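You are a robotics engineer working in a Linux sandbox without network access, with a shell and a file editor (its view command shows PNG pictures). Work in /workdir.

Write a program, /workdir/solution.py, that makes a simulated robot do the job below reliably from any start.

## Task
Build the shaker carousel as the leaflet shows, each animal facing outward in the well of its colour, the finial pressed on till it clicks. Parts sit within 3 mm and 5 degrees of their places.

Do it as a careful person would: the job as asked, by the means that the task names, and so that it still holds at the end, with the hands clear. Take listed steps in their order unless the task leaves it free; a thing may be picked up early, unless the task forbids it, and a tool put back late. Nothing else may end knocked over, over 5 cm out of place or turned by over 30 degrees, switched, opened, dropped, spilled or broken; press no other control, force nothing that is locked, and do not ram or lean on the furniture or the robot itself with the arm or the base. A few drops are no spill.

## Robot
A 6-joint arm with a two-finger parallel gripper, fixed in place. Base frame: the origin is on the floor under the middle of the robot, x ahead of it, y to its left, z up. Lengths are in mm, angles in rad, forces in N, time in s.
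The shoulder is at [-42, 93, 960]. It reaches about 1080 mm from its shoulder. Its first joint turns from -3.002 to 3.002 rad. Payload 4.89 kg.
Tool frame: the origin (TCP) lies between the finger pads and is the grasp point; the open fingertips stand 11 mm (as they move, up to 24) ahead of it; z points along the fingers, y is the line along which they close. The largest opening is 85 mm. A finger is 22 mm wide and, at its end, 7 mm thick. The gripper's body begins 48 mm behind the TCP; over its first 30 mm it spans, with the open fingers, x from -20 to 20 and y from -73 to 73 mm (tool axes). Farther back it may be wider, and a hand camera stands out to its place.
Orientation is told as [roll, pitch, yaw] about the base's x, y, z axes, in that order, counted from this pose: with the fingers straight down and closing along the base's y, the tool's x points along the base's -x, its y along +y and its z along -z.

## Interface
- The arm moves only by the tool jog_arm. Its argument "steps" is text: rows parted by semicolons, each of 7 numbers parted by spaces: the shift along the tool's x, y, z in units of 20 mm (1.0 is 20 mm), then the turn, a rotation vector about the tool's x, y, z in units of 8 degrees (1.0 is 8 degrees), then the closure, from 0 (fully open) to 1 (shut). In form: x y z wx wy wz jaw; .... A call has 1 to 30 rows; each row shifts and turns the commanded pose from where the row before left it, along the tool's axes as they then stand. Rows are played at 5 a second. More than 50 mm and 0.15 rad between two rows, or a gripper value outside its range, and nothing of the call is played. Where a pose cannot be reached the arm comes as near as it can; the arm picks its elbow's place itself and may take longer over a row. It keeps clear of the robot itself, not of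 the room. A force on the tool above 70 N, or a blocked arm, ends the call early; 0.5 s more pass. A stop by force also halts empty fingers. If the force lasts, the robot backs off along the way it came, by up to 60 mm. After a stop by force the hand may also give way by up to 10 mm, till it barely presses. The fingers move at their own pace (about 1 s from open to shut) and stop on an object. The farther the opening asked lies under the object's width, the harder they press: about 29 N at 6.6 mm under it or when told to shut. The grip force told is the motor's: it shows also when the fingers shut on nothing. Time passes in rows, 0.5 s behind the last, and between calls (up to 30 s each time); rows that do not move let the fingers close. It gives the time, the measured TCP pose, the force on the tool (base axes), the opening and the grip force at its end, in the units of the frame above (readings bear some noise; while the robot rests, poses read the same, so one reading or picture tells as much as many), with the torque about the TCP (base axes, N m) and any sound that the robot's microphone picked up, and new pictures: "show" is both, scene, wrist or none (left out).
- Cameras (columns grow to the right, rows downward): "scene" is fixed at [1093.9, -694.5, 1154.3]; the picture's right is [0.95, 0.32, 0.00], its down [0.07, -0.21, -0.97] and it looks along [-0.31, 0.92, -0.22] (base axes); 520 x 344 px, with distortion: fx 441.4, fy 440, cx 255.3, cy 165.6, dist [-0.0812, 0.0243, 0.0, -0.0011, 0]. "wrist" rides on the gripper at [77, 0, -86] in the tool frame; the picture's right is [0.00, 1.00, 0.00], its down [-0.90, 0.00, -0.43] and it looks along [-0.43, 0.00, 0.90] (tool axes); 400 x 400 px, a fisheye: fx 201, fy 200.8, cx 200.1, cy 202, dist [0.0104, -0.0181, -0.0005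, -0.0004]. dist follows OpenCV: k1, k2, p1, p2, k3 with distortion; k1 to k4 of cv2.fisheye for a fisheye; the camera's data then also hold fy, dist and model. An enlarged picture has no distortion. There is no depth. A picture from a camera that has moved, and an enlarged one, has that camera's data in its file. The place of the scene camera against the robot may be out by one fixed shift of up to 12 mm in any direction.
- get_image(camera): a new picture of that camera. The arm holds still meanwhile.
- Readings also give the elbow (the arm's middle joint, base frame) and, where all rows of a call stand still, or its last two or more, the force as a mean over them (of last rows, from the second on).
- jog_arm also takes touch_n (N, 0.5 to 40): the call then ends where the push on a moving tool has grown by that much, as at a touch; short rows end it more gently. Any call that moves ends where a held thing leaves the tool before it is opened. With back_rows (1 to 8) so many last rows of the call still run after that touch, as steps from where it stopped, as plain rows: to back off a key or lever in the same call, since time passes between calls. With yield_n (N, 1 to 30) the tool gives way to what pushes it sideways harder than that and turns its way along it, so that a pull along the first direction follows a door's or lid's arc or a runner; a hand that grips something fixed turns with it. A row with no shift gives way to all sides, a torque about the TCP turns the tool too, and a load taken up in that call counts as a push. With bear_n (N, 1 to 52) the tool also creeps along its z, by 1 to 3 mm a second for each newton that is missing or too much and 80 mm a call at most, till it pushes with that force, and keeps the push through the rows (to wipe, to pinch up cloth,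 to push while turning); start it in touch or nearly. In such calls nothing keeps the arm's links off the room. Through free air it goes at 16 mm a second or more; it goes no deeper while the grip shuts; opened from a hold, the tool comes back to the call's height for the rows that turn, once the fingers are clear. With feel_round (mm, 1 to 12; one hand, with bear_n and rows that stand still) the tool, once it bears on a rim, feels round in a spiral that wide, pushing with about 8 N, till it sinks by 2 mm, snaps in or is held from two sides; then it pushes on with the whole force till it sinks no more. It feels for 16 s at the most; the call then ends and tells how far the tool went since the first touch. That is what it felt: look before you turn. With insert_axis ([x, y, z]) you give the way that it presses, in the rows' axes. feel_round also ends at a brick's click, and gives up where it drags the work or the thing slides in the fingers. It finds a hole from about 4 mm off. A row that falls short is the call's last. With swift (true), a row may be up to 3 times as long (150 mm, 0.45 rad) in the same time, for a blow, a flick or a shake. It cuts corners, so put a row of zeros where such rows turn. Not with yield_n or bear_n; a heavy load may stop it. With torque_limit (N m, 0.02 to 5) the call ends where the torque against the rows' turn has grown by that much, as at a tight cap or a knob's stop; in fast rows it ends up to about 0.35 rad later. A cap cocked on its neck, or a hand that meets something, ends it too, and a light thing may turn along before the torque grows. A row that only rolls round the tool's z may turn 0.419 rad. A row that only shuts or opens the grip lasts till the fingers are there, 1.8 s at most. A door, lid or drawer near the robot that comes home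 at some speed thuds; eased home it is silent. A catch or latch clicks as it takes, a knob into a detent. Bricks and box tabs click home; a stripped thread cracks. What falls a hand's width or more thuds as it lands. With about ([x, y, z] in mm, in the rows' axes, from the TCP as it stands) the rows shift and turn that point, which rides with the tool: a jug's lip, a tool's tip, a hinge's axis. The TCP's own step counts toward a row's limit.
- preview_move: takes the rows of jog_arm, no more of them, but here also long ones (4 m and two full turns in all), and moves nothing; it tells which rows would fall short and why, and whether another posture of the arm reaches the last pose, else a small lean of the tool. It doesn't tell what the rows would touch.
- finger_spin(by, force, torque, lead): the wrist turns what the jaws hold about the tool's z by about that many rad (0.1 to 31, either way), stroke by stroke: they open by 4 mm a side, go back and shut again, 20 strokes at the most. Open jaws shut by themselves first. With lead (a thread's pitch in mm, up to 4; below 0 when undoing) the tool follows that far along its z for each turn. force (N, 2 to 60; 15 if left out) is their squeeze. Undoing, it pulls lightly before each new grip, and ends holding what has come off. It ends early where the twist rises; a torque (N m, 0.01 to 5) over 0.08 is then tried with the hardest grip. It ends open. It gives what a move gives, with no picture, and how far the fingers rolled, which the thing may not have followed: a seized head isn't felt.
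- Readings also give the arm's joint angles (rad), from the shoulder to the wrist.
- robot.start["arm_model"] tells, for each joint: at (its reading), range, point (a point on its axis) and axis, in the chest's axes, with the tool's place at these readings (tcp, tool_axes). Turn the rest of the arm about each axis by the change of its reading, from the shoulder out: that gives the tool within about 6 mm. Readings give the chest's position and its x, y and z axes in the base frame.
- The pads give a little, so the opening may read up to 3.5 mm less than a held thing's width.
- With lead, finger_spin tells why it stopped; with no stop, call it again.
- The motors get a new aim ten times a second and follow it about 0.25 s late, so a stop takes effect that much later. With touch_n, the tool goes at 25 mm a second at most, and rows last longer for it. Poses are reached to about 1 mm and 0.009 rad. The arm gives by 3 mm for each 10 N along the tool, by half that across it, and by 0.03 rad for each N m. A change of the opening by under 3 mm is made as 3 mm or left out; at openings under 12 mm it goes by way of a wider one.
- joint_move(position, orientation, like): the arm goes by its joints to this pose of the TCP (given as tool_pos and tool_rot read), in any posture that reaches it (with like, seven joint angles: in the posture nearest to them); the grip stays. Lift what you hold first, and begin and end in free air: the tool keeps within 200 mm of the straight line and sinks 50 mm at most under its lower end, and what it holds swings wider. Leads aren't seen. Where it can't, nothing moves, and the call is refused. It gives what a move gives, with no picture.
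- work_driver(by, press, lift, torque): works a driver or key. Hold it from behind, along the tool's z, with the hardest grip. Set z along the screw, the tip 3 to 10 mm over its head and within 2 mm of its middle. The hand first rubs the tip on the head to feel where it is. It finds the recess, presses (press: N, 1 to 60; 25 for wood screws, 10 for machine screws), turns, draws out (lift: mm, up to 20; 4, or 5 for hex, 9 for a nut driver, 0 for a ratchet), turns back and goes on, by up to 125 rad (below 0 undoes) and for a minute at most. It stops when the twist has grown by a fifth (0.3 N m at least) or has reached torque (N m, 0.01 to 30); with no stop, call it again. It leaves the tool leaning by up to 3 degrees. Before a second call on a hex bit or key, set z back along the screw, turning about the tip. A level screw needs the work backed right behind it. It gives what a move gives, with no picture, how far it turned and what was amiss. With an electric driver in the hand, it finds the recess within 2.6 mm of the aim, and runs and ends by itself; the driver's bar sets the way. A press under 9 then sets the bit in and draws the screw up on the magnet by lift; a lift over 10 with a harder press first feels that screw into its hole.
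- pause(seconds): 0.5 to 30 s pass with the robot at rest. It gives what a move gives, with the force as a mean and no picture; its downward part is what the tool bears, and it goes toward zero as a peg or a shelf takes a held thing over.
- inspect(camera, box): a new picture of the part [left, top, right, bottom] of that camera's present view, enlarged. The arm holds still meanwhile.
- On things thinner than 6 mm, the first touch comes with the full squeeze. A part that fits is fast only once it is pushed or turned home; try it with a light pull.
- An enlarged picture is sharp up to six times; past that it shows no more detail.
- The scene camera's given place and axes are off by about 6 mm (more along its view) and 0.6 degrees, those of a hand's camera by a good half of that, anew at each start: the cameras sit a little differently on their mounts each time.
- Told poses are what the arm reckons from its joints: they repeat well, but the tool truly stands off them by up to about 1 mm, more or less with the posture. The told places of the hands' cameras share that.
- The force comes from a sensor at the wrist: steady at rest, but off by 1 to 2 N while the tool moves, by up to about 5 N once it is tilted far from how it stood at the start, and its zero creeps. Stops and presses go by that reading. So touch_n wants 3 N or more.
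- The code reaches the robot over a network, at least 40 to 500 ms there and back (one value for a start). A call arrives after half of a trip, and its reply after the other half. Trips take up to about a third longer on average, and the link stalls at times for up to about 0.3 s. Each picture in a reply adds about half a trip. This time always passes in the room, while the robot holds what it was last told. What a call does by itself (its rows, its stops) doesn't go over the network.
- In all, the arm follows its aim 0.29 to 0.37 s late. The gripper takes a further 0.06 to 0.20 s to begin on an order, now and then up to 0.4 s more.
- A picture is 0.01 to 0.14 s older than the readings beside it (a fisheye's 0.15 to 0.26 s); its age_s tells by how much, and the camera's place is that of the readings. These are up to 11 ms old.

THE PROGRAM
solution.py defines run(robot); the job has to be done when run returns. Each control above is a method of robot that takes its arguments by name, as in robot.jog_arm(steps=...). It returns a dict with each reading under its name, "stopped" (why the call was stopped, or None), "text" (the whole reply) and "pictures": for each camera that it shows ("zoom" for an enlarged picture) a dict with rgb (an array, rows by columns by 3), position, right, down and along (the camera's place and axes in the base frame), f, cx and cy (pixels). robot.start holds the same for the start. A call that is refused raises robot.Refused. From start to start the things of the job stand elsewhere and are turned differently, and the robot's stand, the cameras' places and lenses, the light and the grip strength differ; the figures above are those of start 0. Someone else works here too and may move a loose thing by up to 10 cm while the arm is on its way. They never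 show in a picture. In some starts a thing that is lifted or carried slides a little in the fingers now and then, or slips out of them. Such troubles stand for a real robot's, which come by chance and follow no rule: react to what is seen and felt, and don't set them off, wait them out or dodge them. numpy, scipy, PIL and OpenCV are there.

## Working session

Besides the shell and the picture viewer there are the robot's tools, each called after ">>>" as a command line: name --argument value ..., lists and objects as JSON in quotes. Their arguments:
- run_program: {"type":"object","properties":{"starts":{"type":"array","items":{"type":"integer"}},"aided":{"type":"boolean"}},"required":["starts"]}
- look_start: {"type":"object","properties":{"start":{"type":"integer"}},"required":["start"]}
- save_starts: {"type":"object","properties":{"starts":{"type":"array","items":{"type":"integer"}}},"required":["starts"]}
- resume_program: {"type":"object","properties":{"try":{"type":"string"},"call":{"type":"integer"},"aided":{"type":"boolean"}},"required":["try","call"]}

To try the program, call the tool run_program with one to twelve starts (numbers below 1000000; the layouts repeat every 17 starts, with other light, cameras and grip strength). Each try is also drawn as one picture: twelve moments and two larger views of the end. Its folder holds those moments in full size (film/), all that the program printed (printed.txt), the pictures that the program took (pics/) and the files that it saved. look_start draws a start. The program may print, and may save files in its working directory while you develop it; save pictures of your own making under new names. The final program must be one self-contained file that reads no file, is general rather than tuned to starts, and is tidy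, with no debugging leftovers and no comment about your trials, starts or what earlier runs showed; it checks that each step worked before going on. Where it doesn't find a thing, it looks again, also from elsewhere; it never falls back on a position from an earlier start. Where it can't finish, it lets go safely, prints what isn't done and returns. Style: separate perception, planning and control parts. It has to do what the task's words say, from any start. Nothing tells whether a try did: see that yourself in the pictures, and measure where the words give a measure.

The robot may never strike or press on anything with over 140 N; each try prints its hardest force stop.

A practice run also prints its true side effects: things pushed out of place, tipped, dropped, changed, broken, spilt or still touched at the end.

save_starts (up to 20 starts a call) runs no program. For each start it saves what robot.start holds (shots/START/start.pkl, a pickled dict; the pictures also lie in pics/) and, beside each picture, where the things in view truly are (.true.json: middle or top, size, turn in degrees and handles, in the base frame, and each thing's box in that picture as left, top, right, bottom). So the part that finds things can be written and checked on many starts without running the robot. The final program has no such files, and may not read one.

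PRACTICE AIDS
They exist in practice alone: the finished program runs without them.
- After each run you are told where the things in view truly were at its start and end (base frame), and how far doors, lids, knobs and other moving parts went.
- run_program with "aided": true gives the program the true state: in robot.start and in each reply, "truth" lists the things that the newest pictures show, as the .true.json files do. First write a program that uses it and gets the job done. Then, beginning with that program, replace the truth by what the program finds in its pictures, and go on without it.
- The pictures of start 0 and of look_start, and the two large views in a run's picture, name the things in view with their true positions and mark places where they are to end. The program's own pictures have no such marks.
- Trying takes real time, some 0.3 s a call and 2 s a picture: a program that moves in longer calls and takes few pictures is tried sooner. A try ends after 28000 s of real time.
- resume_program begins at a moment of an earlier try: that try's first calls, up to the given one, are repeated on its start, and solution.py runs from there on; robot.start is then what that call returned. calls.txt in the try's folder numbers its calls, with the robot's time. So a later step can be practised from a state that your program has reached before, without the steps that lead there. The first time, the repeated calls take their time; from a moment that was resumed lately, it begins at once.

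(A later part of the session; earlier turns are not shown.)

>>> run_program --starts '[0,3,10,11,13,23]' --aided true

```text
start 0: the program ran to its end; ended at 38 s after 26 calls; force stops 0; side effects: none; picture: runs/007_start0/film.png
truly, at the start (base frame, mm): carousel foot middle [564.0, 636.0, 778.0], turned 134.0 degrees; brass bearing middle [353.0, 660.0, 745.0], turned -72.0 degrees; large tray middle [435.0, 831.0, 754.0], turned -45.0 degrees; hen shaker middle [651.0, 393.0, 771.0], turned -58.0 degrees; pig shaker middle [783.0, 450.0, 761.0], turned 55.0 degrees; fox shaker middle [769.0, 320.0, 778.0], turned 100.0 degrees; rabbit shaker middle [835.0, 206.0, 776.0], turned -57.0 degrees; bear shaker middle [650.0, 300.0, 775.0], turned 111.0 degrees; owl shaker middle [821.0, 366.0, 774.0], turned 113.0 degrees; cat shaker middle [485.0, 450.0, 778.0], turned -21.0 degrees; thick column middle [161.0, 805.0, 796.0], turned -113.0 degrees; small tray middle [842.0, 612.0, 754.0], turned -40.0 degrees; hen shaker middle [878.0, 411.0, 771.0], turned 88.0 degrees; owl shaker middle [746.0, 185.0, 774.0], turned 101.0 degrees; dog shaker middle [718.0, 280.0, 778.0], turned -52.0 degrees; bear shaker middle [823.0, 117.0, 775.0], turned 165.0 degrees
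truly, at the end (base frame, mm): carousel foot middle [564.0, 636.0, 778.0], turned 134.0 degrees; brass bearing middle [353.0, 660.0, 745.0], turned -72.0 degrees; large tray middle [435.0, 831.0, 754.0], turned -45.0 degrees; hen shaker middle [651.0, 393.0, 771.0], turned -58.0 degrees; pig shaker middle [783.0, 450.0, 761.0], turned 55.0 degrees; fox shaker middle [769.0, 320.0, 778.0], turned 100.0 degrees; rabbit shaker middle [835.0, 206.0, 776.0], turned -57.0 degrees; bear shaker middle [650.0, 300.0, 775.0], turned 111.0 degrees; owl shaker middle [821.0, 366.0, 774.0], turned 113.0 degrees; cat shaker middle [485.0, 450.0, 778.0], turned -21.0 degrees; thick column middle [161.0, 805.0, 796.0], turned -113.0 degrees; small tray middle [842.0, 612.0, 754.0], turned -40.0 degrees; hen shaker middle [878.0, 411.0, 771.0], turned 88.0 degrees; owl shaker middle [746.0, 185.0, 774.0], turned 101.0 degrees; dog shaker middle [718.0, 280.0, 778.0], turned -52.0 degrees; bear shaker middle [823.0, 117.0, 775.0], turned 165.0 degrees
b0 47.66870842738291
skip 0 -0.3

start 3: the program ran to its end; ended at 46 s after 28 calls; force stops 0; side effects: none; picture: runs/007_start3/film.png
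truly, at the start (base frame, mm): carousel foot middle [364.0, 619.0, 778.0], turned -52.0 degrees; brass bearing middle [443.0, 814.0, 745.0], turned 57.0 degrees; large tray middle [249.0, 862.0, 754.0], turned -51.0 degrees; hen shaker middle [439.0, 381.0, 771.0], turned 111.0 degrees; pig shaker middle [787.0, 403.0, 761.0], turned -153.0 degrees; fox shaker middle [644.0, 259.0, 778.0], turned 116.0 degrees; rabbit shaker middle [261.0, 510.0, 776.0], turned -24.0 degrees; bear shaker middle [371.0, 418.0, 775.0], turned -156.0 degrees; owl shaker middle [468.0, 494.0, 774.0], turned 34.0 degrees; cat shaker middle [589.0, 461.0, 778.0], turned -81.0 degrees; thick column middle [-21.0, 903.0, 796.0], turned -42.0 degrees; small tray middle [653.0, 586.0, 754.0], turned -50.0 degrees; hen shaker middle [627.0, 159.0, 771.0], turned -124.0 degrees; owl shaker middle [517.0, 411.0, 774.0], turned 18.0 degrees; dog shaker middle [769.0, 310.0, 778.0], turned -10.0 degrees; bear shaker middle [565.0, 207.0, 775.0], turned -39.0 degrees
truly, at the end (base frame, mm): carousel foot middle [364.0, 619.0, 778.0], turned -52.0 degrees; brass bearing middle [443.0, 814.0, 745.0], turned 57.0 degrees; large tray middle [249.0, 862.0, 754.0], turned -51.0 degrees; hen shaker middle [439.0, 381.0, 771.0], turned 111.0 degrees; pig shaker middle [787.0, 403.0, 761.0], turned -153.0 degrees; fox shaker middle [644.0, 259.0, 778.0], turned 116.0 degrees; rabbit shaker middle [261.0, 510.0, 776.0], turned -24.0 degrees; bear shaker middle [371.0, 418.0, 775.0], turned -156.0 degrees; owl shaker middle [468.0, 494.0, 774.0], turned 34.0 degrees; cat shaker middle [589.0, 461.0, 778.0], turned -81.0 degrees; thick column middle [-21.0, 903.0, 796.0], turned -42.0 degrees; small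 tray middle [653.0, 586.0, 754.0], turned -50.0 degrees; hen shaker middle [627.0, 159.0, 771.0], turned -124.0 degrees; owl shaker middle [517.0, 411.0, 774.0], turned 18.0 degrees; dog shaker middle [769.0, 310.0, 778.0], turned -10.0 degrees; bear shaker middle [565.0, 207.0, 775.0], turned -39.0 degrees
b0 60.80128424165974

start 10: the program ran to its end; ended at 56 s after 28 calls; force stops 0; side effects: none; picture: runs/007_start10/film.png
truly, at the start (base frame, mm): carousel foot middle [551.0, 538.0, 778.0], turned 138.0 degrees; brass bearing middle [198.0, 857.0, 745.0], turned 85.0 degrees; large tray middle [461.0, 782.0, 754.0], turned -42.0 degrees; hen shaker middle [847.0, 193.0, 771.0], turned 135.0 degrees; pig shaker middle [828.0, 270.0, 761.0], turned -47.0 degrees; fox shaker middle [796.0, 162.0, 778.0], turned 136.0 degrees; rabbit shaker middle [825.0, 378.0, 776.0], turned 165.0 degrees; bear shaker middle [759.0, 258.0, 775.0], turned 135.0 degrees; owl shaker middle [640.0, 307.0, 774.0], turned -133.0 degrees; cat shaker middle [806.0, 657.0, 778.0], turned -5.0 degrees; thick column middle [250.0, 770.0, 796.0], turned 91.0 degrees; small tray middle [883.0, 532.0, 754.0], turned -37.0 degrees; hen shaker middle [694.0, 386.0, 771.0], turned -63.0 degrees; owl shaker middle [735.0, 709.0, 774.0], turned -47.0 degrees; dog shaker middle [727.0, 191.0, 778.0], turned 135.0 degrees; bear shaker middle [723.0, 597.0, 775.0], turned 146.0 degrees
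truly, at the end (base frame, mm): carousel foot middle [551.0, 538.0, 778.0], turned 138.0 degrees; brass bearing middle [198.0, 857.0, 745.0], turned 85.0 degrees; large tray middle [461.0, 782.0, 754.0], turned -42.0 degrees; hen shaker middle [847.0, 193.0, 771.0], turned 135.0 degrees; pig shaker middle [828.0, 270.0, 761.0], turned -47.0 degrees; fox shaker middle [796.0, 162.0, 778.0], turned 136.0 degrees; rabbit shaker middle [825.0, 378.0, 776.0], turned 165.0 degrees; bear shaker middle [759.0, 258.0, 775.0], turned 135.0 degrees; owl shaker middle [640.0, 307.0, 774.0], turned -133.0 degrees; cat shaker middle [806.0, 657.0, 778.0], turned -5.0 degrees; thick column middle [250.0, 770.0, 796.0], turned 91.0 degrees; small tray middle [883.0, 532.0, 754.0], turned -37.0 degrees; hen shaker middle [694.0, 386.0, 771.0], turned -63.0 degrees; owl shaker middle [735.0, 709.0, 774.0], turned -47.0 degrees; dog shaker middle [727.0, 191.0, 778.0], turned 135.0 degrees; bear shaker middle [723.0, 597.0, 775.0], turned 146.0 degrees
b0 49.15714398955623

start 11: the program ran to its end; ended at 46 s after 28 calls; force stops 0; side effects: none; picture: runs/007_start11/film.png
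truly, at the start (base frame, mm): carousel foot middle [479.0, 612.0, 778.0], turned -48.0 degrees; brass bearing middle [284.0, 731.0, 745.0], turned 154.0 degrees; large tray middle [377.0, 933.0, 754.0], turned 112.0 degrees; hen shaker middle [571.0, 410.0, 771.0], turned -48.0 degrees; pig shaker middle [512.0, 338.0, 761.0], turned 123.0 degrees; fox shaker middle [407.0, 458.0, 778.0], turned -66.0 degrees; rabbit shaker middle [767.0, 183.0, 776.0], turned -29.0 degrees; bear shaker middle [779.0, 270.0, 775.0], turned -27.0 degrees; owl shaker middle [655.0, 300.0, 774.0], turned -99.0 degrees; cat shaker middle [558.0, 284.0, 778.0], turned 15.0 degrees; thick column middle [346.0, 521.0, 796.0], turned -4.0 degrees; small tray middle [751.0, 532.0, 754.0], turned -59.0 degrees; hen shaker middle [668.0, 181.0, 771.0], turned -130.0 degrees; owl shaker middle [888.0, 303.0, 774.0], turned 115.0 degrees; dog shaker middle [606.0, 357.0, 778.0], turned 139.0 degrees; bear shaker middle [444.0, 383.0, 775.0], turned 35.0 degrees
truly, at the end (base frame, mm): carousel foot middle [479.0, 612.0, 778.0], turned -48.0 degrees; brass bearing middle [284.0, 731.0, 745.0], turned 154.0 degrees; large tray middle [377.0, 933.0, 754.0], turned 112.0 degrees; hen shaker middle [571.0, 410.0, 771.0], turned -48.0 degrees; pig shaker middle [512.0, 338.0, 761.0], turned 123.0 degrees; fox shaker middle [407.0, 458.0, 778.0], turned -66.0 degrees; rabbit shaker middle [767.0, 183.0, 776.0], turned -29.0 degrees; bear shaker middle [779.0, 270.0, 775.0], turned -27.0 degrees; owl shaker middle [655.0, 300.0, 774.0], turned -99.0 degrees; cat shaker middle [558.0, 284.0, 778.0], turned 15.0 degrees; thick column middle [346.0, 521.0, 796.0], turned -4.0 degrees; small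 tray middle [751.0, 532.0, 754.0], turned -59.0 degrees; hen shaker middle [668.0, 181.0, 771.0], turned -130.0 degrees; owl shaker middle [888.0, 303.0, 774.0], turned 115.0 degrees; dog shaker middle [606.0, 357.0, 778.0], turned 139.0 degrees; bear shaker middle [444.0, 383.0, 775.0], turned 35.0 degrees
b0 43.41810651237644

start 13: the program ran to its end; ended at 42 s after 28 calls; force stops 0; side effects: none; picture: runs/007_start13/film.png
truly, at the start (base frame, mm): carousel foot middle [747.0, 198.0, 778.0], turned 175.0 degrees; brass bearing middle [698.0, 674.0, 745.0], turned 10.0 degrees; large tray middle [814.0, 453.0, 754.0], turned -90.0 degrees; hen shaker middle [919.0, 247.0, 771.0], turned -133.0 degrees; pig shaker middle [687.0, -195.0, 761.0], turned 41.0 degrees; fox shaker middle [572.0, -147.0, 778.0], turned -169.0 degrees; rabbit shaker middle [738.0, 26.0, 776.0], turned -152.0 degrees; bear shaker middle [563.0, -42.0, 775.0], turned -129.0 degrees; owl shaker middle [903.0, -138.0, 774.0], turned 154.0 degrees; cat shaker middle [657.0, -325.0, 778.0], turned 13.0 degrees; thick column middle [563.0, 188.0, 796.0], turned 10.0 degrees; small tray middle [890.0, -8.0, 754.0], turned -92.0 degrees; hen shaker middle [804.0, -131.0, 771.0], turned 107.0 degrees; owl shaker middle [607.0, 45.0, 774.0], turned -80.0 degrees; dog shaker middle [558.0, -320.0, 778.0], turned -66.0 degrees; bear shaker middle [680.0, -90.0, 775.0], turned -159.0 degrees
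truly, at the end (base frame, mm): carousel foot middle [747.0, 198.0, 778.0], turned 175.0 degrees; brass bearing middle [698.0, 674.0, 745.0], turned 10.0 degrees; large tray middle [814.0, 453.0, 754.0], turned -90.0 degrees; hen shaker middle [919.0, 247.0, 771.0], turned -133.0 degrees; pig shaker middle [687.0, -195.0, 761.0], turned 41.0 degrees; fox shaker middle [572.0, -147.0, 778.0], turned -169.0 degrees; rabbit shaker middle [738.0, 26.0, 776.0], turned -152.0 degrees; bear shaker middle [563.0, -42.0, 775.0], turned -129.0 degrees; owl shaker middle [903.0, -138.0, 774.0], turned 154.0 degrees; cat shaker middle [657.0, -325.0, 778.0], turned 13.0 degrees; thick column middle [563.0, 188.0, 796.0], turned 10.0 degrees; small tray middle [890.0, -8.0, 754.0], turned -92.0 degrees; hen shaker middle [804.0, -131.0, 771.0], turned 107.0 degrees; owl shaker middle [607.0, 45.0, 774.0], turned -80.0 degrees; dog shaker middle [558.0, -320.0, 778.0], turned -66.0 degrees; bear shaker middle [680.0, -90.0, 775.0], turned -159.0 degrees
b0 26.51392937614923

start 23: the program ran to its end; ended at 42 s after 28 calls; force stops 0; side effects: none; picture: runs/007_start23/film.png
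truly, at the start (base frame, mm): carousel foot middle [517.0, 624.0, 778.0], turned -47.0 degrees; brass bearing middle [294.0, 664.0, 745.0], turned -130.0 degrees; large tray middle [392.0, 891.0, 754.0], turned 52.0 degrees; hen shaker middle [450.0, 474.0, 771.0], turned 67.0 degrees; pig shaker middle [758.0, 368.0, 761.0], turned -40.0 degrees; fox shaker middle [546.0, 320.0, 778.0], turned 114.0 degrees; rabbit shaker middle [576.0, 408.0, 776.0], turned -28.0 degrees; bear shaker middle [792.0, 194.0, 775.0], turned 160.0 degrees; owl shaker middle [734.0, 265.0, 774.0], turned 25.0 degrees; cat shaker middle [869.0, 325.0, 778.0], turned -124.0 degrees; thick column middle [108.0, 877.0, 796.0], turned 151.0 degrees; small tray middle [752.0, 537.0, 754.0], turned -45.0 degrees; hen shaker middle [668.0, 335.0, 771.0], turned 133.0 degrees; owl shaker middle [622.0, 791.0, 774.0], turned -34.0 degrees; dog shaker middle [687.0, 433.0, 778.0], turned 133.0 degrees; bear shaker middle [797.0, 308.0, 775.0], turned -102.0 degrees
truly, at the end (base frame, mm): carousel foot middle [517.0, 624.0, 778.0], turned -47.0 degrees; brass bearing middle [294.0, 664.0, 745.0], turned -130.0 degrees; large tray middle [392.0, 891.0, 754.0], turned 52.0 degrees; hen shaker middle [450.0, 474.0, 771.0], turned 67.0 degrees; pig shaker middle [758.0, 368.0, 761.0], turned -40.0 degrees; fox shaker middle [546.0, 320.0, 778.0], turned 114.0 degrees; rabbit shaker middle [576.0, 408.0, 776.0], turned -28.0 degrees; bear shaker middle [792.0, 194.0, 775.0], turned 160.0 degrees; owl shaker middle [734.0, 265.0, 774.0], turned 25.0 degrees; cat shaker middle [869.0, 325.0, 778.0], turned -124.0 degrees; thick column middle [108.0, 877.0, 796.0], turned 151.0 degrees; small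 tray middle [752.0, 537.0, 754.0], turned -45.0 degrees; hen shaker middle [668.0, 335.0, 771.0], turned 133.0 degrees; owl shaker middle [622.0, 791.0, 774.0], turned -34.0 degrees; dog shaker middle [687.0, 433.0, 778.0], turned 133.0 degrees; bear shaker middle [797.0, 308.0, 775.0], turned -102.0 degrees
b0 40.244816221963994
```

```bash
cd /workdir; ls -la . dev tmp runs; cat dev/lib0.py; cat dev/p1_geometry.py
```

```text
.:
total 40
drwxr-xr-x  8 agent agent 4096 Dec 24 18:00 .
drwxr-xr-x 22 root  root  4096 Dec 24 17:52 ..
drwxr-xr-x  2 agent agent 4096 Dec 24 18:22 dev
drwxr-xr-x  2 agent agent 4096 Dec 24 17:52 pics
drwxr-xr-x 14 agent agent 4096 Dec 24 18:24 runs
drwxr-xr-x 19 agent agent 4096 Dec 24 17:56 shots
-rw-r--r--  1 agent agent 5476 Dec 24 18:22 solution.py
drwxr-xr-x  3 agent agent 4096 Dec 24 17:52 start0
drwxr-xr-x  2 agent agent 4096 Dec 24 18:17 tmp

dev:
total 52
drwxr-xr-x 2 agent agent 4096 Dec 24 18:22 .
drwxr-xr-x 8 agent agent 4096 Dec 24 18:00 ..
-rw-r--r-- 1 agent agent 2582 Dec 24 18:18 animals0.txt
-rw-r--r-- 1 agent agent 3122 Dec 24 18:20 animals1.txt
-rw-r--r-- 1 agent agent 9081 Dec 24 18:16 devlib.py
-rw-r--r-- 1 agent agent 2304 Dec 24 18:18 fitan.py
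-rw-r--r-- 1 agent agent 4653 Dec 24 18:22 lib0.py
-rw-r--r-- 1 agent agent 8857 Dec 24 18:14 p1_geometry.py

runs:
total 56
drwxr-xr-x 14 agent agent 4096 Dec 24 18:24 .
drwxr-xr-x  8 agent agent 4096 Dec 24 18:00 ..
drwxr-xr-x  3 agent agent 4096 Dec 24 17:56 002_start1
drwxr-xr-x  4 agent agent 4096 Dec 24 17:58 003_start5
drwxr-xr-x  4 agent agent 4096 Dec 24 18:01 004_start7
drwxr-xr-x  4 agent agent 4096 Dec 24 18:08 005_start7
drwxr-xr-x  4 agent agent 4096 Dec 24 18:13 006_start11
drwxr-xr-x  4 agent agent 4096 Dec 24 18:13 006_start7
drwxr-xr-x  4 agent agent 4096 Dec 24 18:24 007_start0
drwxr-xr-x  4 agent agent 4096 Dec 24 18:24 007_start10
drwxr-xr-x  4 agent agent 4096 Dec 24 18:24 007_start11
drwxr-xr-x  4 agent agent 4096 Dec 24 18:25 007_start13
drwxr-xr-x  4 agent agent 4096 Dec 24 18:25 007_start23
drwxr-xr-x  4 agent agent 4096 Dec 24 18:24 007_start3

tmp:
total 14468
drwxr-xr-x 2 agent agent    4096 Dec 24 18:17 .
drwxr-xr-x 8 agent agent    4096 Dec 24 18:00 ..
-rw-r--r-- 1 agent agent 3347547 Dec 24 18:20 a.png
-rw-r--r-- 1 agent agent    1430 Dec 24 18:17 an.py
-rw-r--r-- 1 agent agent 3249290 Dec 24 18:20 b.png
-rw-r--r-- 1 agent agent     282 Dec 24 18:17 cams.pkl
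-rw-r--r-- 1 agent agent     837 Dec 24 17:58 grid.py
-rw-r--r-- 1 agent agent     734 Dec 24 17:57 m.py
-rw-r--r-- 1 agent agent 2545472 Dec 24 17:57 sc1.png
-rw-r--r-- 1 agent agent 2179394 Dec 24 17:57 sc2.png
-rw-r--r-- 1 agent agent     387 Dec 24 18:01 show.py
-rw-r--r-- 1 agent agent     671 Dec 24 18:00 stats.py
-rw-r--r-- 1 agent agent    2388 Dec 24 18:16 t.py
-rw-r--r-- 1 agent agent 3443249 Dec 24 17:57 w1.png
import numpy as np, pickle, cv2
from scipy.spatial.transform import Rotation as Rot
R0=np.diag([-1.,1,-1])
def rot_of(rpy): return Rot.from_euler('xyz',rpy).as_matrix()@R0
def Rz(a): return Rot.from_euler('z',a).as_matrix()
def Ry(a): return Rot.from_euler('y',a).as_matrix()
def tool_R(yaw,lean=0.): return Rz(yaw)@Ry(-lean)@R0
CAM=np.array([77.,0,-86])
def project(pic,P):
    P=np.atleast_2d(P)-np.array(pic['position'])
    x,y,z=P@np.array(pic['right']),P@np.array(pic['down']),P@np.array(pic['along'])
    fy=pic.get('fy',pic['f'])
    if pic.get('model')=='fisheye':
        r=np.hypot(x,y)+1e-9;t=np.arctan2(r,z);k=pic['dist']
        d=t*(1+k[0]*t**2+k[1]*t**4+k[2]*t**6+k[3]*t**8);x,y=x*d/r,y*d/r
    else:
        x,y=x/z,y/z
        if pic.get('model')=='radial':
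            k=pic['dist'];r2=x*x+y*y;g=1+k[0]*r2+k[1]*r2**2+k[4]*r2**3
            x,y=x*g+2*k[2]*x*y+k[3]*(r2+2*x*x),y*g+k[2]*(r2+2*y*y)+2*k[3]*x*y
    return np.stack([pic['f']*x+pic['cx'],fy*y+pic['cy']],1)
class Arm:
    def __init__(s,robot):
        s.robot=robot;s.last=robot.start;s.jaw=0.;s.log=[];s.w0=robot.start['pictures']['wrist'];s.p0,s.R0=s.p,s.R
    p=property(lambda s:np.array(s.last['tool_pos']))
    R=property(lambda s:rot_of(s.last['tool_rot']))
    def go(s,p=None,R=None,jaw=None,step=40,turn=.14,rest=0,**kw):
        p0,Ra=s.p,s.R
        p=p0 if p is None else np.array(p,float);R=Ra if R is None else R
        if jaw is not None:s.jaw=jaw
        w=Rot.from_matrix(Ra.T@R).as_rotvec()
        n=max(1,int(np.ceil(max(np.linalg.norm(p-p0)/step,np.linalg.norm(w)/turn))))
        rows=[]
        for i in range(n):
            Ri=Ra@Rot.from_rotvec(w*i/n).as_matrix()
            rows.append([*(Ri.T@(p-p0)/n/20),*(np.degrees(w/n)/8),s.jaw])
        rows+=[[0]*6+[s.jaw]]*rest
        for i in range(0,len(rows),30):
            s.last=s.robot.jog_arm(steps=';'.join(' '.join('%.4f'%v for v in r) for r in rows[i:i+30]),**kw)
            if s.last['stopped']:break
        if s.last['stopped']:print('go',np.round(p,1),'err',np.round(s.p-p,1),np.round(Rot.from_matrix(s.R@R.T).as_rotvec(),3),'F',s.last['force'],'w',s.last['grip_width'],s.last['stopped'],'q',s.last['joint angles'])
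        return s.last
    def cam(s):
        c=dict(s.w0);M=s.R@s.R0.T
        for k in('right','down','along'):c[k]=M@s.w0[k]
        c['position']=s.p+M@(s.w0['position']-s.p0);return c
    def keep(s,r,tag):
        for k,v in r['pictures'].items():
            s.log.append(dict(tag=tag,kind=k,pic=v,p=s.p,R=s.R,truth=r.get('truth'),w=s.last['grip_width'],q=s.last['joint angles']))
    def snap(s,tag='',camera='wrist'):
        r=s.robot.get_image(camera=camera);s.keep(r,tag);return r
    def zoom(s,P,rad,tag='',camera='wrist'):
        c=s.cam() if camera=='wrist' else s.robot.start['pictures']['scene']
        u=project(c,P)[0];h=c['f']*rad/np.linalg.norm(np.array(P)-c['position'])
        H,W=c['rgb'].shape[:2]
        b=[max(0,u[0]-h),max(0,u[1]-h),min(W,u[0]+h),min(H,u[1]+h)]
        r=s.robot.inspect(camera=camera,box=[int(round(v)) for v in b]);s.keep(r,tag);return r
    def save(s,n='log.pkl'):pickle.dump(s.log,open(n,'wb'))
def ik(p,R):
    z,x=R[:,2],R[:,0]
    W=np.array(p)-242*z-[60,0,960];r=np.hypot(*W[:2])
    if r<200:return None
    q1=np.arctan2(W[1],W[0])-np.arcsin(134/r);n=np.array([-np.sin(q1),np.cos(q1),0]);u=np.array([np.cos(q1),np.sin(q1),0])
    d=np.cross(z,n);d/=np.linalg.norm(d);V=W-100*d;D=np.hypot(V@u,V[2])
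    if D>816:return None
    q4=np.arccos((D*D-425**2-392**2)/(2*425*392));q2=np.arctan2(V@u,V[2])-np.arctan2(392*np.sin(q4),425+392*np.cos(q4))
    return np.array([q1,q2,D,q4,q2+q4+np.arctan2(d[2],d@u),np.arccos(n@z),np.arctan2(np.cross(-d,x)@z,-d@x)])
def ok(p,R):
    q=ik(p,R);return q is not None and 330<q[2]<808 and abs(q[6])<2.95 and .5<q[5]<2.6
def transit(a,p,R,zsafe=980):
    q0=ik(a.p,a.R);q1=ik(p,R)
    def yaw_of(p,R,q): return q[0]-q[6]
    y0=a.last['joint angles'][0]-a.last['joint angles'][6];y1=yaw_of(p,R,q1)
    if abs(y1-y0)>2.2:
        m=(a.p+p)/2;m[2]=max(a.p[2],p[2],900);r=np.hypot(m[0]-60,m[1])
        if r>820:m[:2]=[60,0]+(m[:2]-[60,0])*820/r
        a.go(m,tool_R((y0+y1)/2))
    a.go(p,R,rest=2)
def orbit(a,c,rad,tag,dist=230,az=range(-150,151,60),leans=(.6,),top=True):
    c=np.array(c,float);b=np.arctan2(c[1],c[0]-60)
    views=[(np.radians(y),l) for l in leans for y in az]
    if top:views.insert(len(views)//2,(0.,None))
    for y,l in views:
        if l is None: R=tool_R(b+y);cam=c+[0,0,dist]
        else:
            R=tool_R(b+y,l);cam=c-dist*(R@[-.43,0,.9])
        p=cam-R@CAM
        if ok(p,R) and p[2]>840:
            transit(a,p,R);a.zoom(c,rad,tag)
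"""Builds the shaker carousel as its leaflet shows.

Parts of this file: geometry, the kit's shapes, perception, planning, control, and the job itself.
Lengths are in mm, angles in rad. A pose is a 4 x 4 matrix. A part's frame lies in the middle of its
underside, with z along its axis and, for an animal, x the way that it faces.
"""
from dataclasses import dataclass, field

import cv2
import numpy as np
from scipy import ndimage
from scipy.optimize import linear_sum_assignment
from scipy.spatial import cKDTree
from scipy.spatial.transform import Rotation

# ======================================================================================================
# Geometry
# ======================================================================================================

UP = np.array([0.0, 0.0, 1.0])


def norm(v):
    return np.linalg.norm(v, axis=-1)


def unit(v):
    v = np.asarray(v, float)
    return v / (norm(v)[..., None] + 1e-12)


def wrap(angle):
    return (angle + np.pi) % (2 * np.pi) - np.pi


def heading(angle):
    return np.array([np.cos(angle), np.sin(angle), 0.0])


def azimuth(v):
    return np.arctan2(v[1], v[0])


def turn(vector):
    return Rotation.from_rotvec(vector).as_matrix()


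def turn_vector(matrix):
    return Rotation.from_matrix(matrix).as_rotvec()


def frame(position=(0, 0, 0), axes=np.eye(3)):
    pose = np.eye(4)
    pose[:3, :3], pose[:3, 3] = axes, position
    return pose


def standing(position, yaw=0.0):
    return frame(position, turn(yaw * UP))


def shifted(pose, shift):
    return frame(pose[:3, 3] + shift, pose[:3, :3])


def raised(pose, height):
    return shifted(pose, height * UP)


def turned_about(pose, point, vector):
    axes = turn(vector)
    return frame(point + axes @ (pose[:3, 3] - point), axes @ pose[:3, :3])


def inverse(pose):
    return frame(-pose[:3, :3].T @ pose[:3, 3], pose[:3, :3].T)


def apply(pose, points):
    return np.asarray(points, float) @ pose[:3, :3].T + pose[:3, 3]


def yaw_of(pose):
    return np.arctan2(pose[1, 0] - pose[0, 1], pose[0, 0] + pose[1, 1])


def tilt_of(pose):
    return np.arccos(np.clip(pose[2, 2], -1, 1))


def across(axis):
    """Two unit vectors square to an axis and to each other."""
    first = unit(np.cross(axis, UP if abs(axis[2]) < 0.9 else [0, 1, 0]))
    return first, np.cross(axis, first)


def circle(count):
    angles = np.arange(count) * 2 * np.pi / count
    return np.stack([np.cos(angles), np.sin(angles)], 1)


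class Ball:
    """An ellipsoid, pitched about y, then rolled about x and turned about z (degrees)."""

    def __init__(self, x, y, z, rx, ry, rz, pitch=0.0, roll=0.0, yaw=0.0):
        self.centre, self.radii = np.array([x, y, z], float), np.array([rx, ry, rz], float)
        self.axes = Rotation.from_euler("yxz", [pitch, roll, yaw], degrees=True).as_matrix()
        self.circle = circle(int(np.clip(5 * self.radii.mean(), 8, 64)))

    def outline(self, eye):
        eye = (eye - self.centre) @ self.axes / self.radii
        first, second = across(unit(eye))
        size = np.sqrt(max(1 - 1 / (eye @ eye), 0))
        points = eye / (eye @ eye) + size * self.circle @ [first, second]
        tangents = self.circle @ [second, -first]
        return self.centre + points * self.radii @ self.axes.T, tangents * self.radii @ self.axes.T

    def hides(self, points, eye):
        scale = self.axes / (self.radii - 0.1)
        start, way = (points - self.centre) @ scale, (eye - points) @ scale
        share = np.clip(-(start * way).sum(1) / (way * way).sum(1), 0, 1)
        return norm(start + share[:, None] * way) < 1

    def skin(self, spacing):
        count = int(4 * np.pi * self.radii.mean() ** 2 / spacing ** 2) + 6
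        height = (np.arange(count) + 0.5) * 2 / count - 1
        angle, ring = np.arange(count) * 2.399963, np.sqrt(1 - height ** 2)
        sphere = np.stack([ring * np.cos(angle), ring * np.sin(angle), height], 1)
        return self.centre + sphere * self.radii @ self.axes.T


class Cone:
    """A cylinder or a cut cone between two points."""

    def __init__(self, x0, y0, z0, r0, x1, y1, z1, r1):
        self.start, end = np.array([x0, y0, z0], float), np.array([x1, y1, z1], float)
        self.length, self.axis = norm(end - self.start), unit(end - self.start)
        self.radius, self.slope = r0, (r1 - r0) / self.length
        self.plane = np.array(across(self.axis))
        self.rims = [Ring(*centre, r, self.axis) for centre, r in ((self.start, r0), (end, r1)) if r > 1]
        self.stations = np.arange(1, self.length - 0.5, 1.5)[:, None]

    def outline(self, eye):
        curves = [rim.outline(eye) for rim in self.rims]
        side = self.plane @ (eye - self.start)
        cosine = (self.radius + self.slope * (eye - self.start) @ self.axis) / (norm(side) + 1e-9)
        if abs(cosine) < 1:
            for angle in azimuth(side) + np.arccos(cosine) * np.array([-1, 1]):
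                out = heading(angle)[:2] @ self.plane
                line = self.axis + self.slope * out
                points = self.start + self.radius * out + self.stations * line
                curves.append((points, np.broadcast_to(line, points.shape)))
        return [np.vstack(column) for column in zip(*curves)]

    def hides(self, points, eye):
        start, way = points - self.start, eye - points
        height, climb = start @ self.axis, way @ self.axis + 1e-9
        ends = np.sort([(0.05 - height) / climb, (self.length - 0.05 - height) / climb], 0)
        enter, leave = np.maximum(ends[0], 0), np.minimum(ends[1], 1)
        side, drift = start @ self.plane.T, way @ self.plane.T
        radius, growth = self.radius - 0.1 + self.slope * height, self.slope * climb
        a = (drift * drift).sum(1) - growth ** 2
        b = (side * drift).sum(1) - radius * growth
        shares = np.array([enter, leave, np.clip(-b / (a + 1e-12), enter, leave)])
        outside = a * shares ** 2 + 2 * b * shares + (side * side).sum(1) - radius ** 2
        return (enter < leave) & (outside.min(0) < 0)

    def skin(self, spacing):
        end = self.radius + self.slope * self.length
        steps = int(self.length * np.hypot(1, self.slope) / spacing) + 2
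        levels = [(h, self.radius + self.slope * h) for h in np.linspace(0, self.length, steps)]
        levels += [(self.length, r) for r in np.arange(end - spacing, 0, -spacing)]
        return np.vstack([self.start + h * self.axis + r * circle(int(6.3 * r / spacing) + 4) @ self.plane
                          for h, r in levels])


class Ring:
    """A circular edge that hides nothing: the mouth of a hole, the border of a stripe."""

    def __init__(self, x, y, z, radius, axis=UP):
        first, second = across(axis)
        around = circle(int(np.clip(4 * radius, 12, 72)))
        self.points = [x, y, z] + radius * around @ [first, second]
        self.tangents = around @ [second, -first]

    def outline(self, eye):
        return self.points, self.tangents


class Line:
    """A straight edge that hides nothing."""

    def __init__(self, x0, y0, z0, x1, y1, z1):
        self.points = np.linspace([x0, y0, z0], [x1, y1, z1], 14)
        self.tangents = np.broadcast_to(self.points[1] - self.points[0], self.points.shape)

    def outline(self, eye):
        return self.points, self.tangents


class Box:
    """A box along the axes of its frame."""

    def __init__(self, low, high):
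        self.low, self.high = np.minimum(low, high), np.maximum(low, high)

    def hides(self, points, eye):
        way = eye - points + 1e-9
        ends = np.sort([(self.low - points) / way, (self.high - points) / way], 0)
        return np.maximum(ends[0].max(1), 0) < np.minimum(ends[1].min(1), 1)

    def distance(self, points):
        """Distance of points from the box; below zero inside it."""
        beyond = np.maximum(self.low - points, points - self.high)
        return norm(np.maximum(beyond, 0)) + np.minimum(beyond.max(1), 0)


class Shape:
    """A rigid thing made of solids, with further edges drawn on them."""

    def __init__(self, solids, marks=()):
        self.solids, self.marks = list(solids), list(marks)
        self.skin = np.vstack([solid.skin(4.0) for solid in self.solids])
        self.height, self.radius = self.skin[:, 2].max(), norm(self.skin[:, :2]).max()
        self.middle = UP * self.height / 2
        self.reach = norm(self.skin - self.middle).max()

    def hides(self, points, eye):
        return np.any([solid.hides(points, eye) for solid in self.solids], 0)

    def outline(self, eye):
        """The edges seen from a point of the shape's frame, as points and tangents."""
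        curves = [piece.outline(eye) for piece in self.solids + self.marks]
        points, tangents = (np.vstack(column) for column in zip(*curves))
        seen = ~self.hides(points, eye)
        return points[seen], unit(tangents[seen])
```

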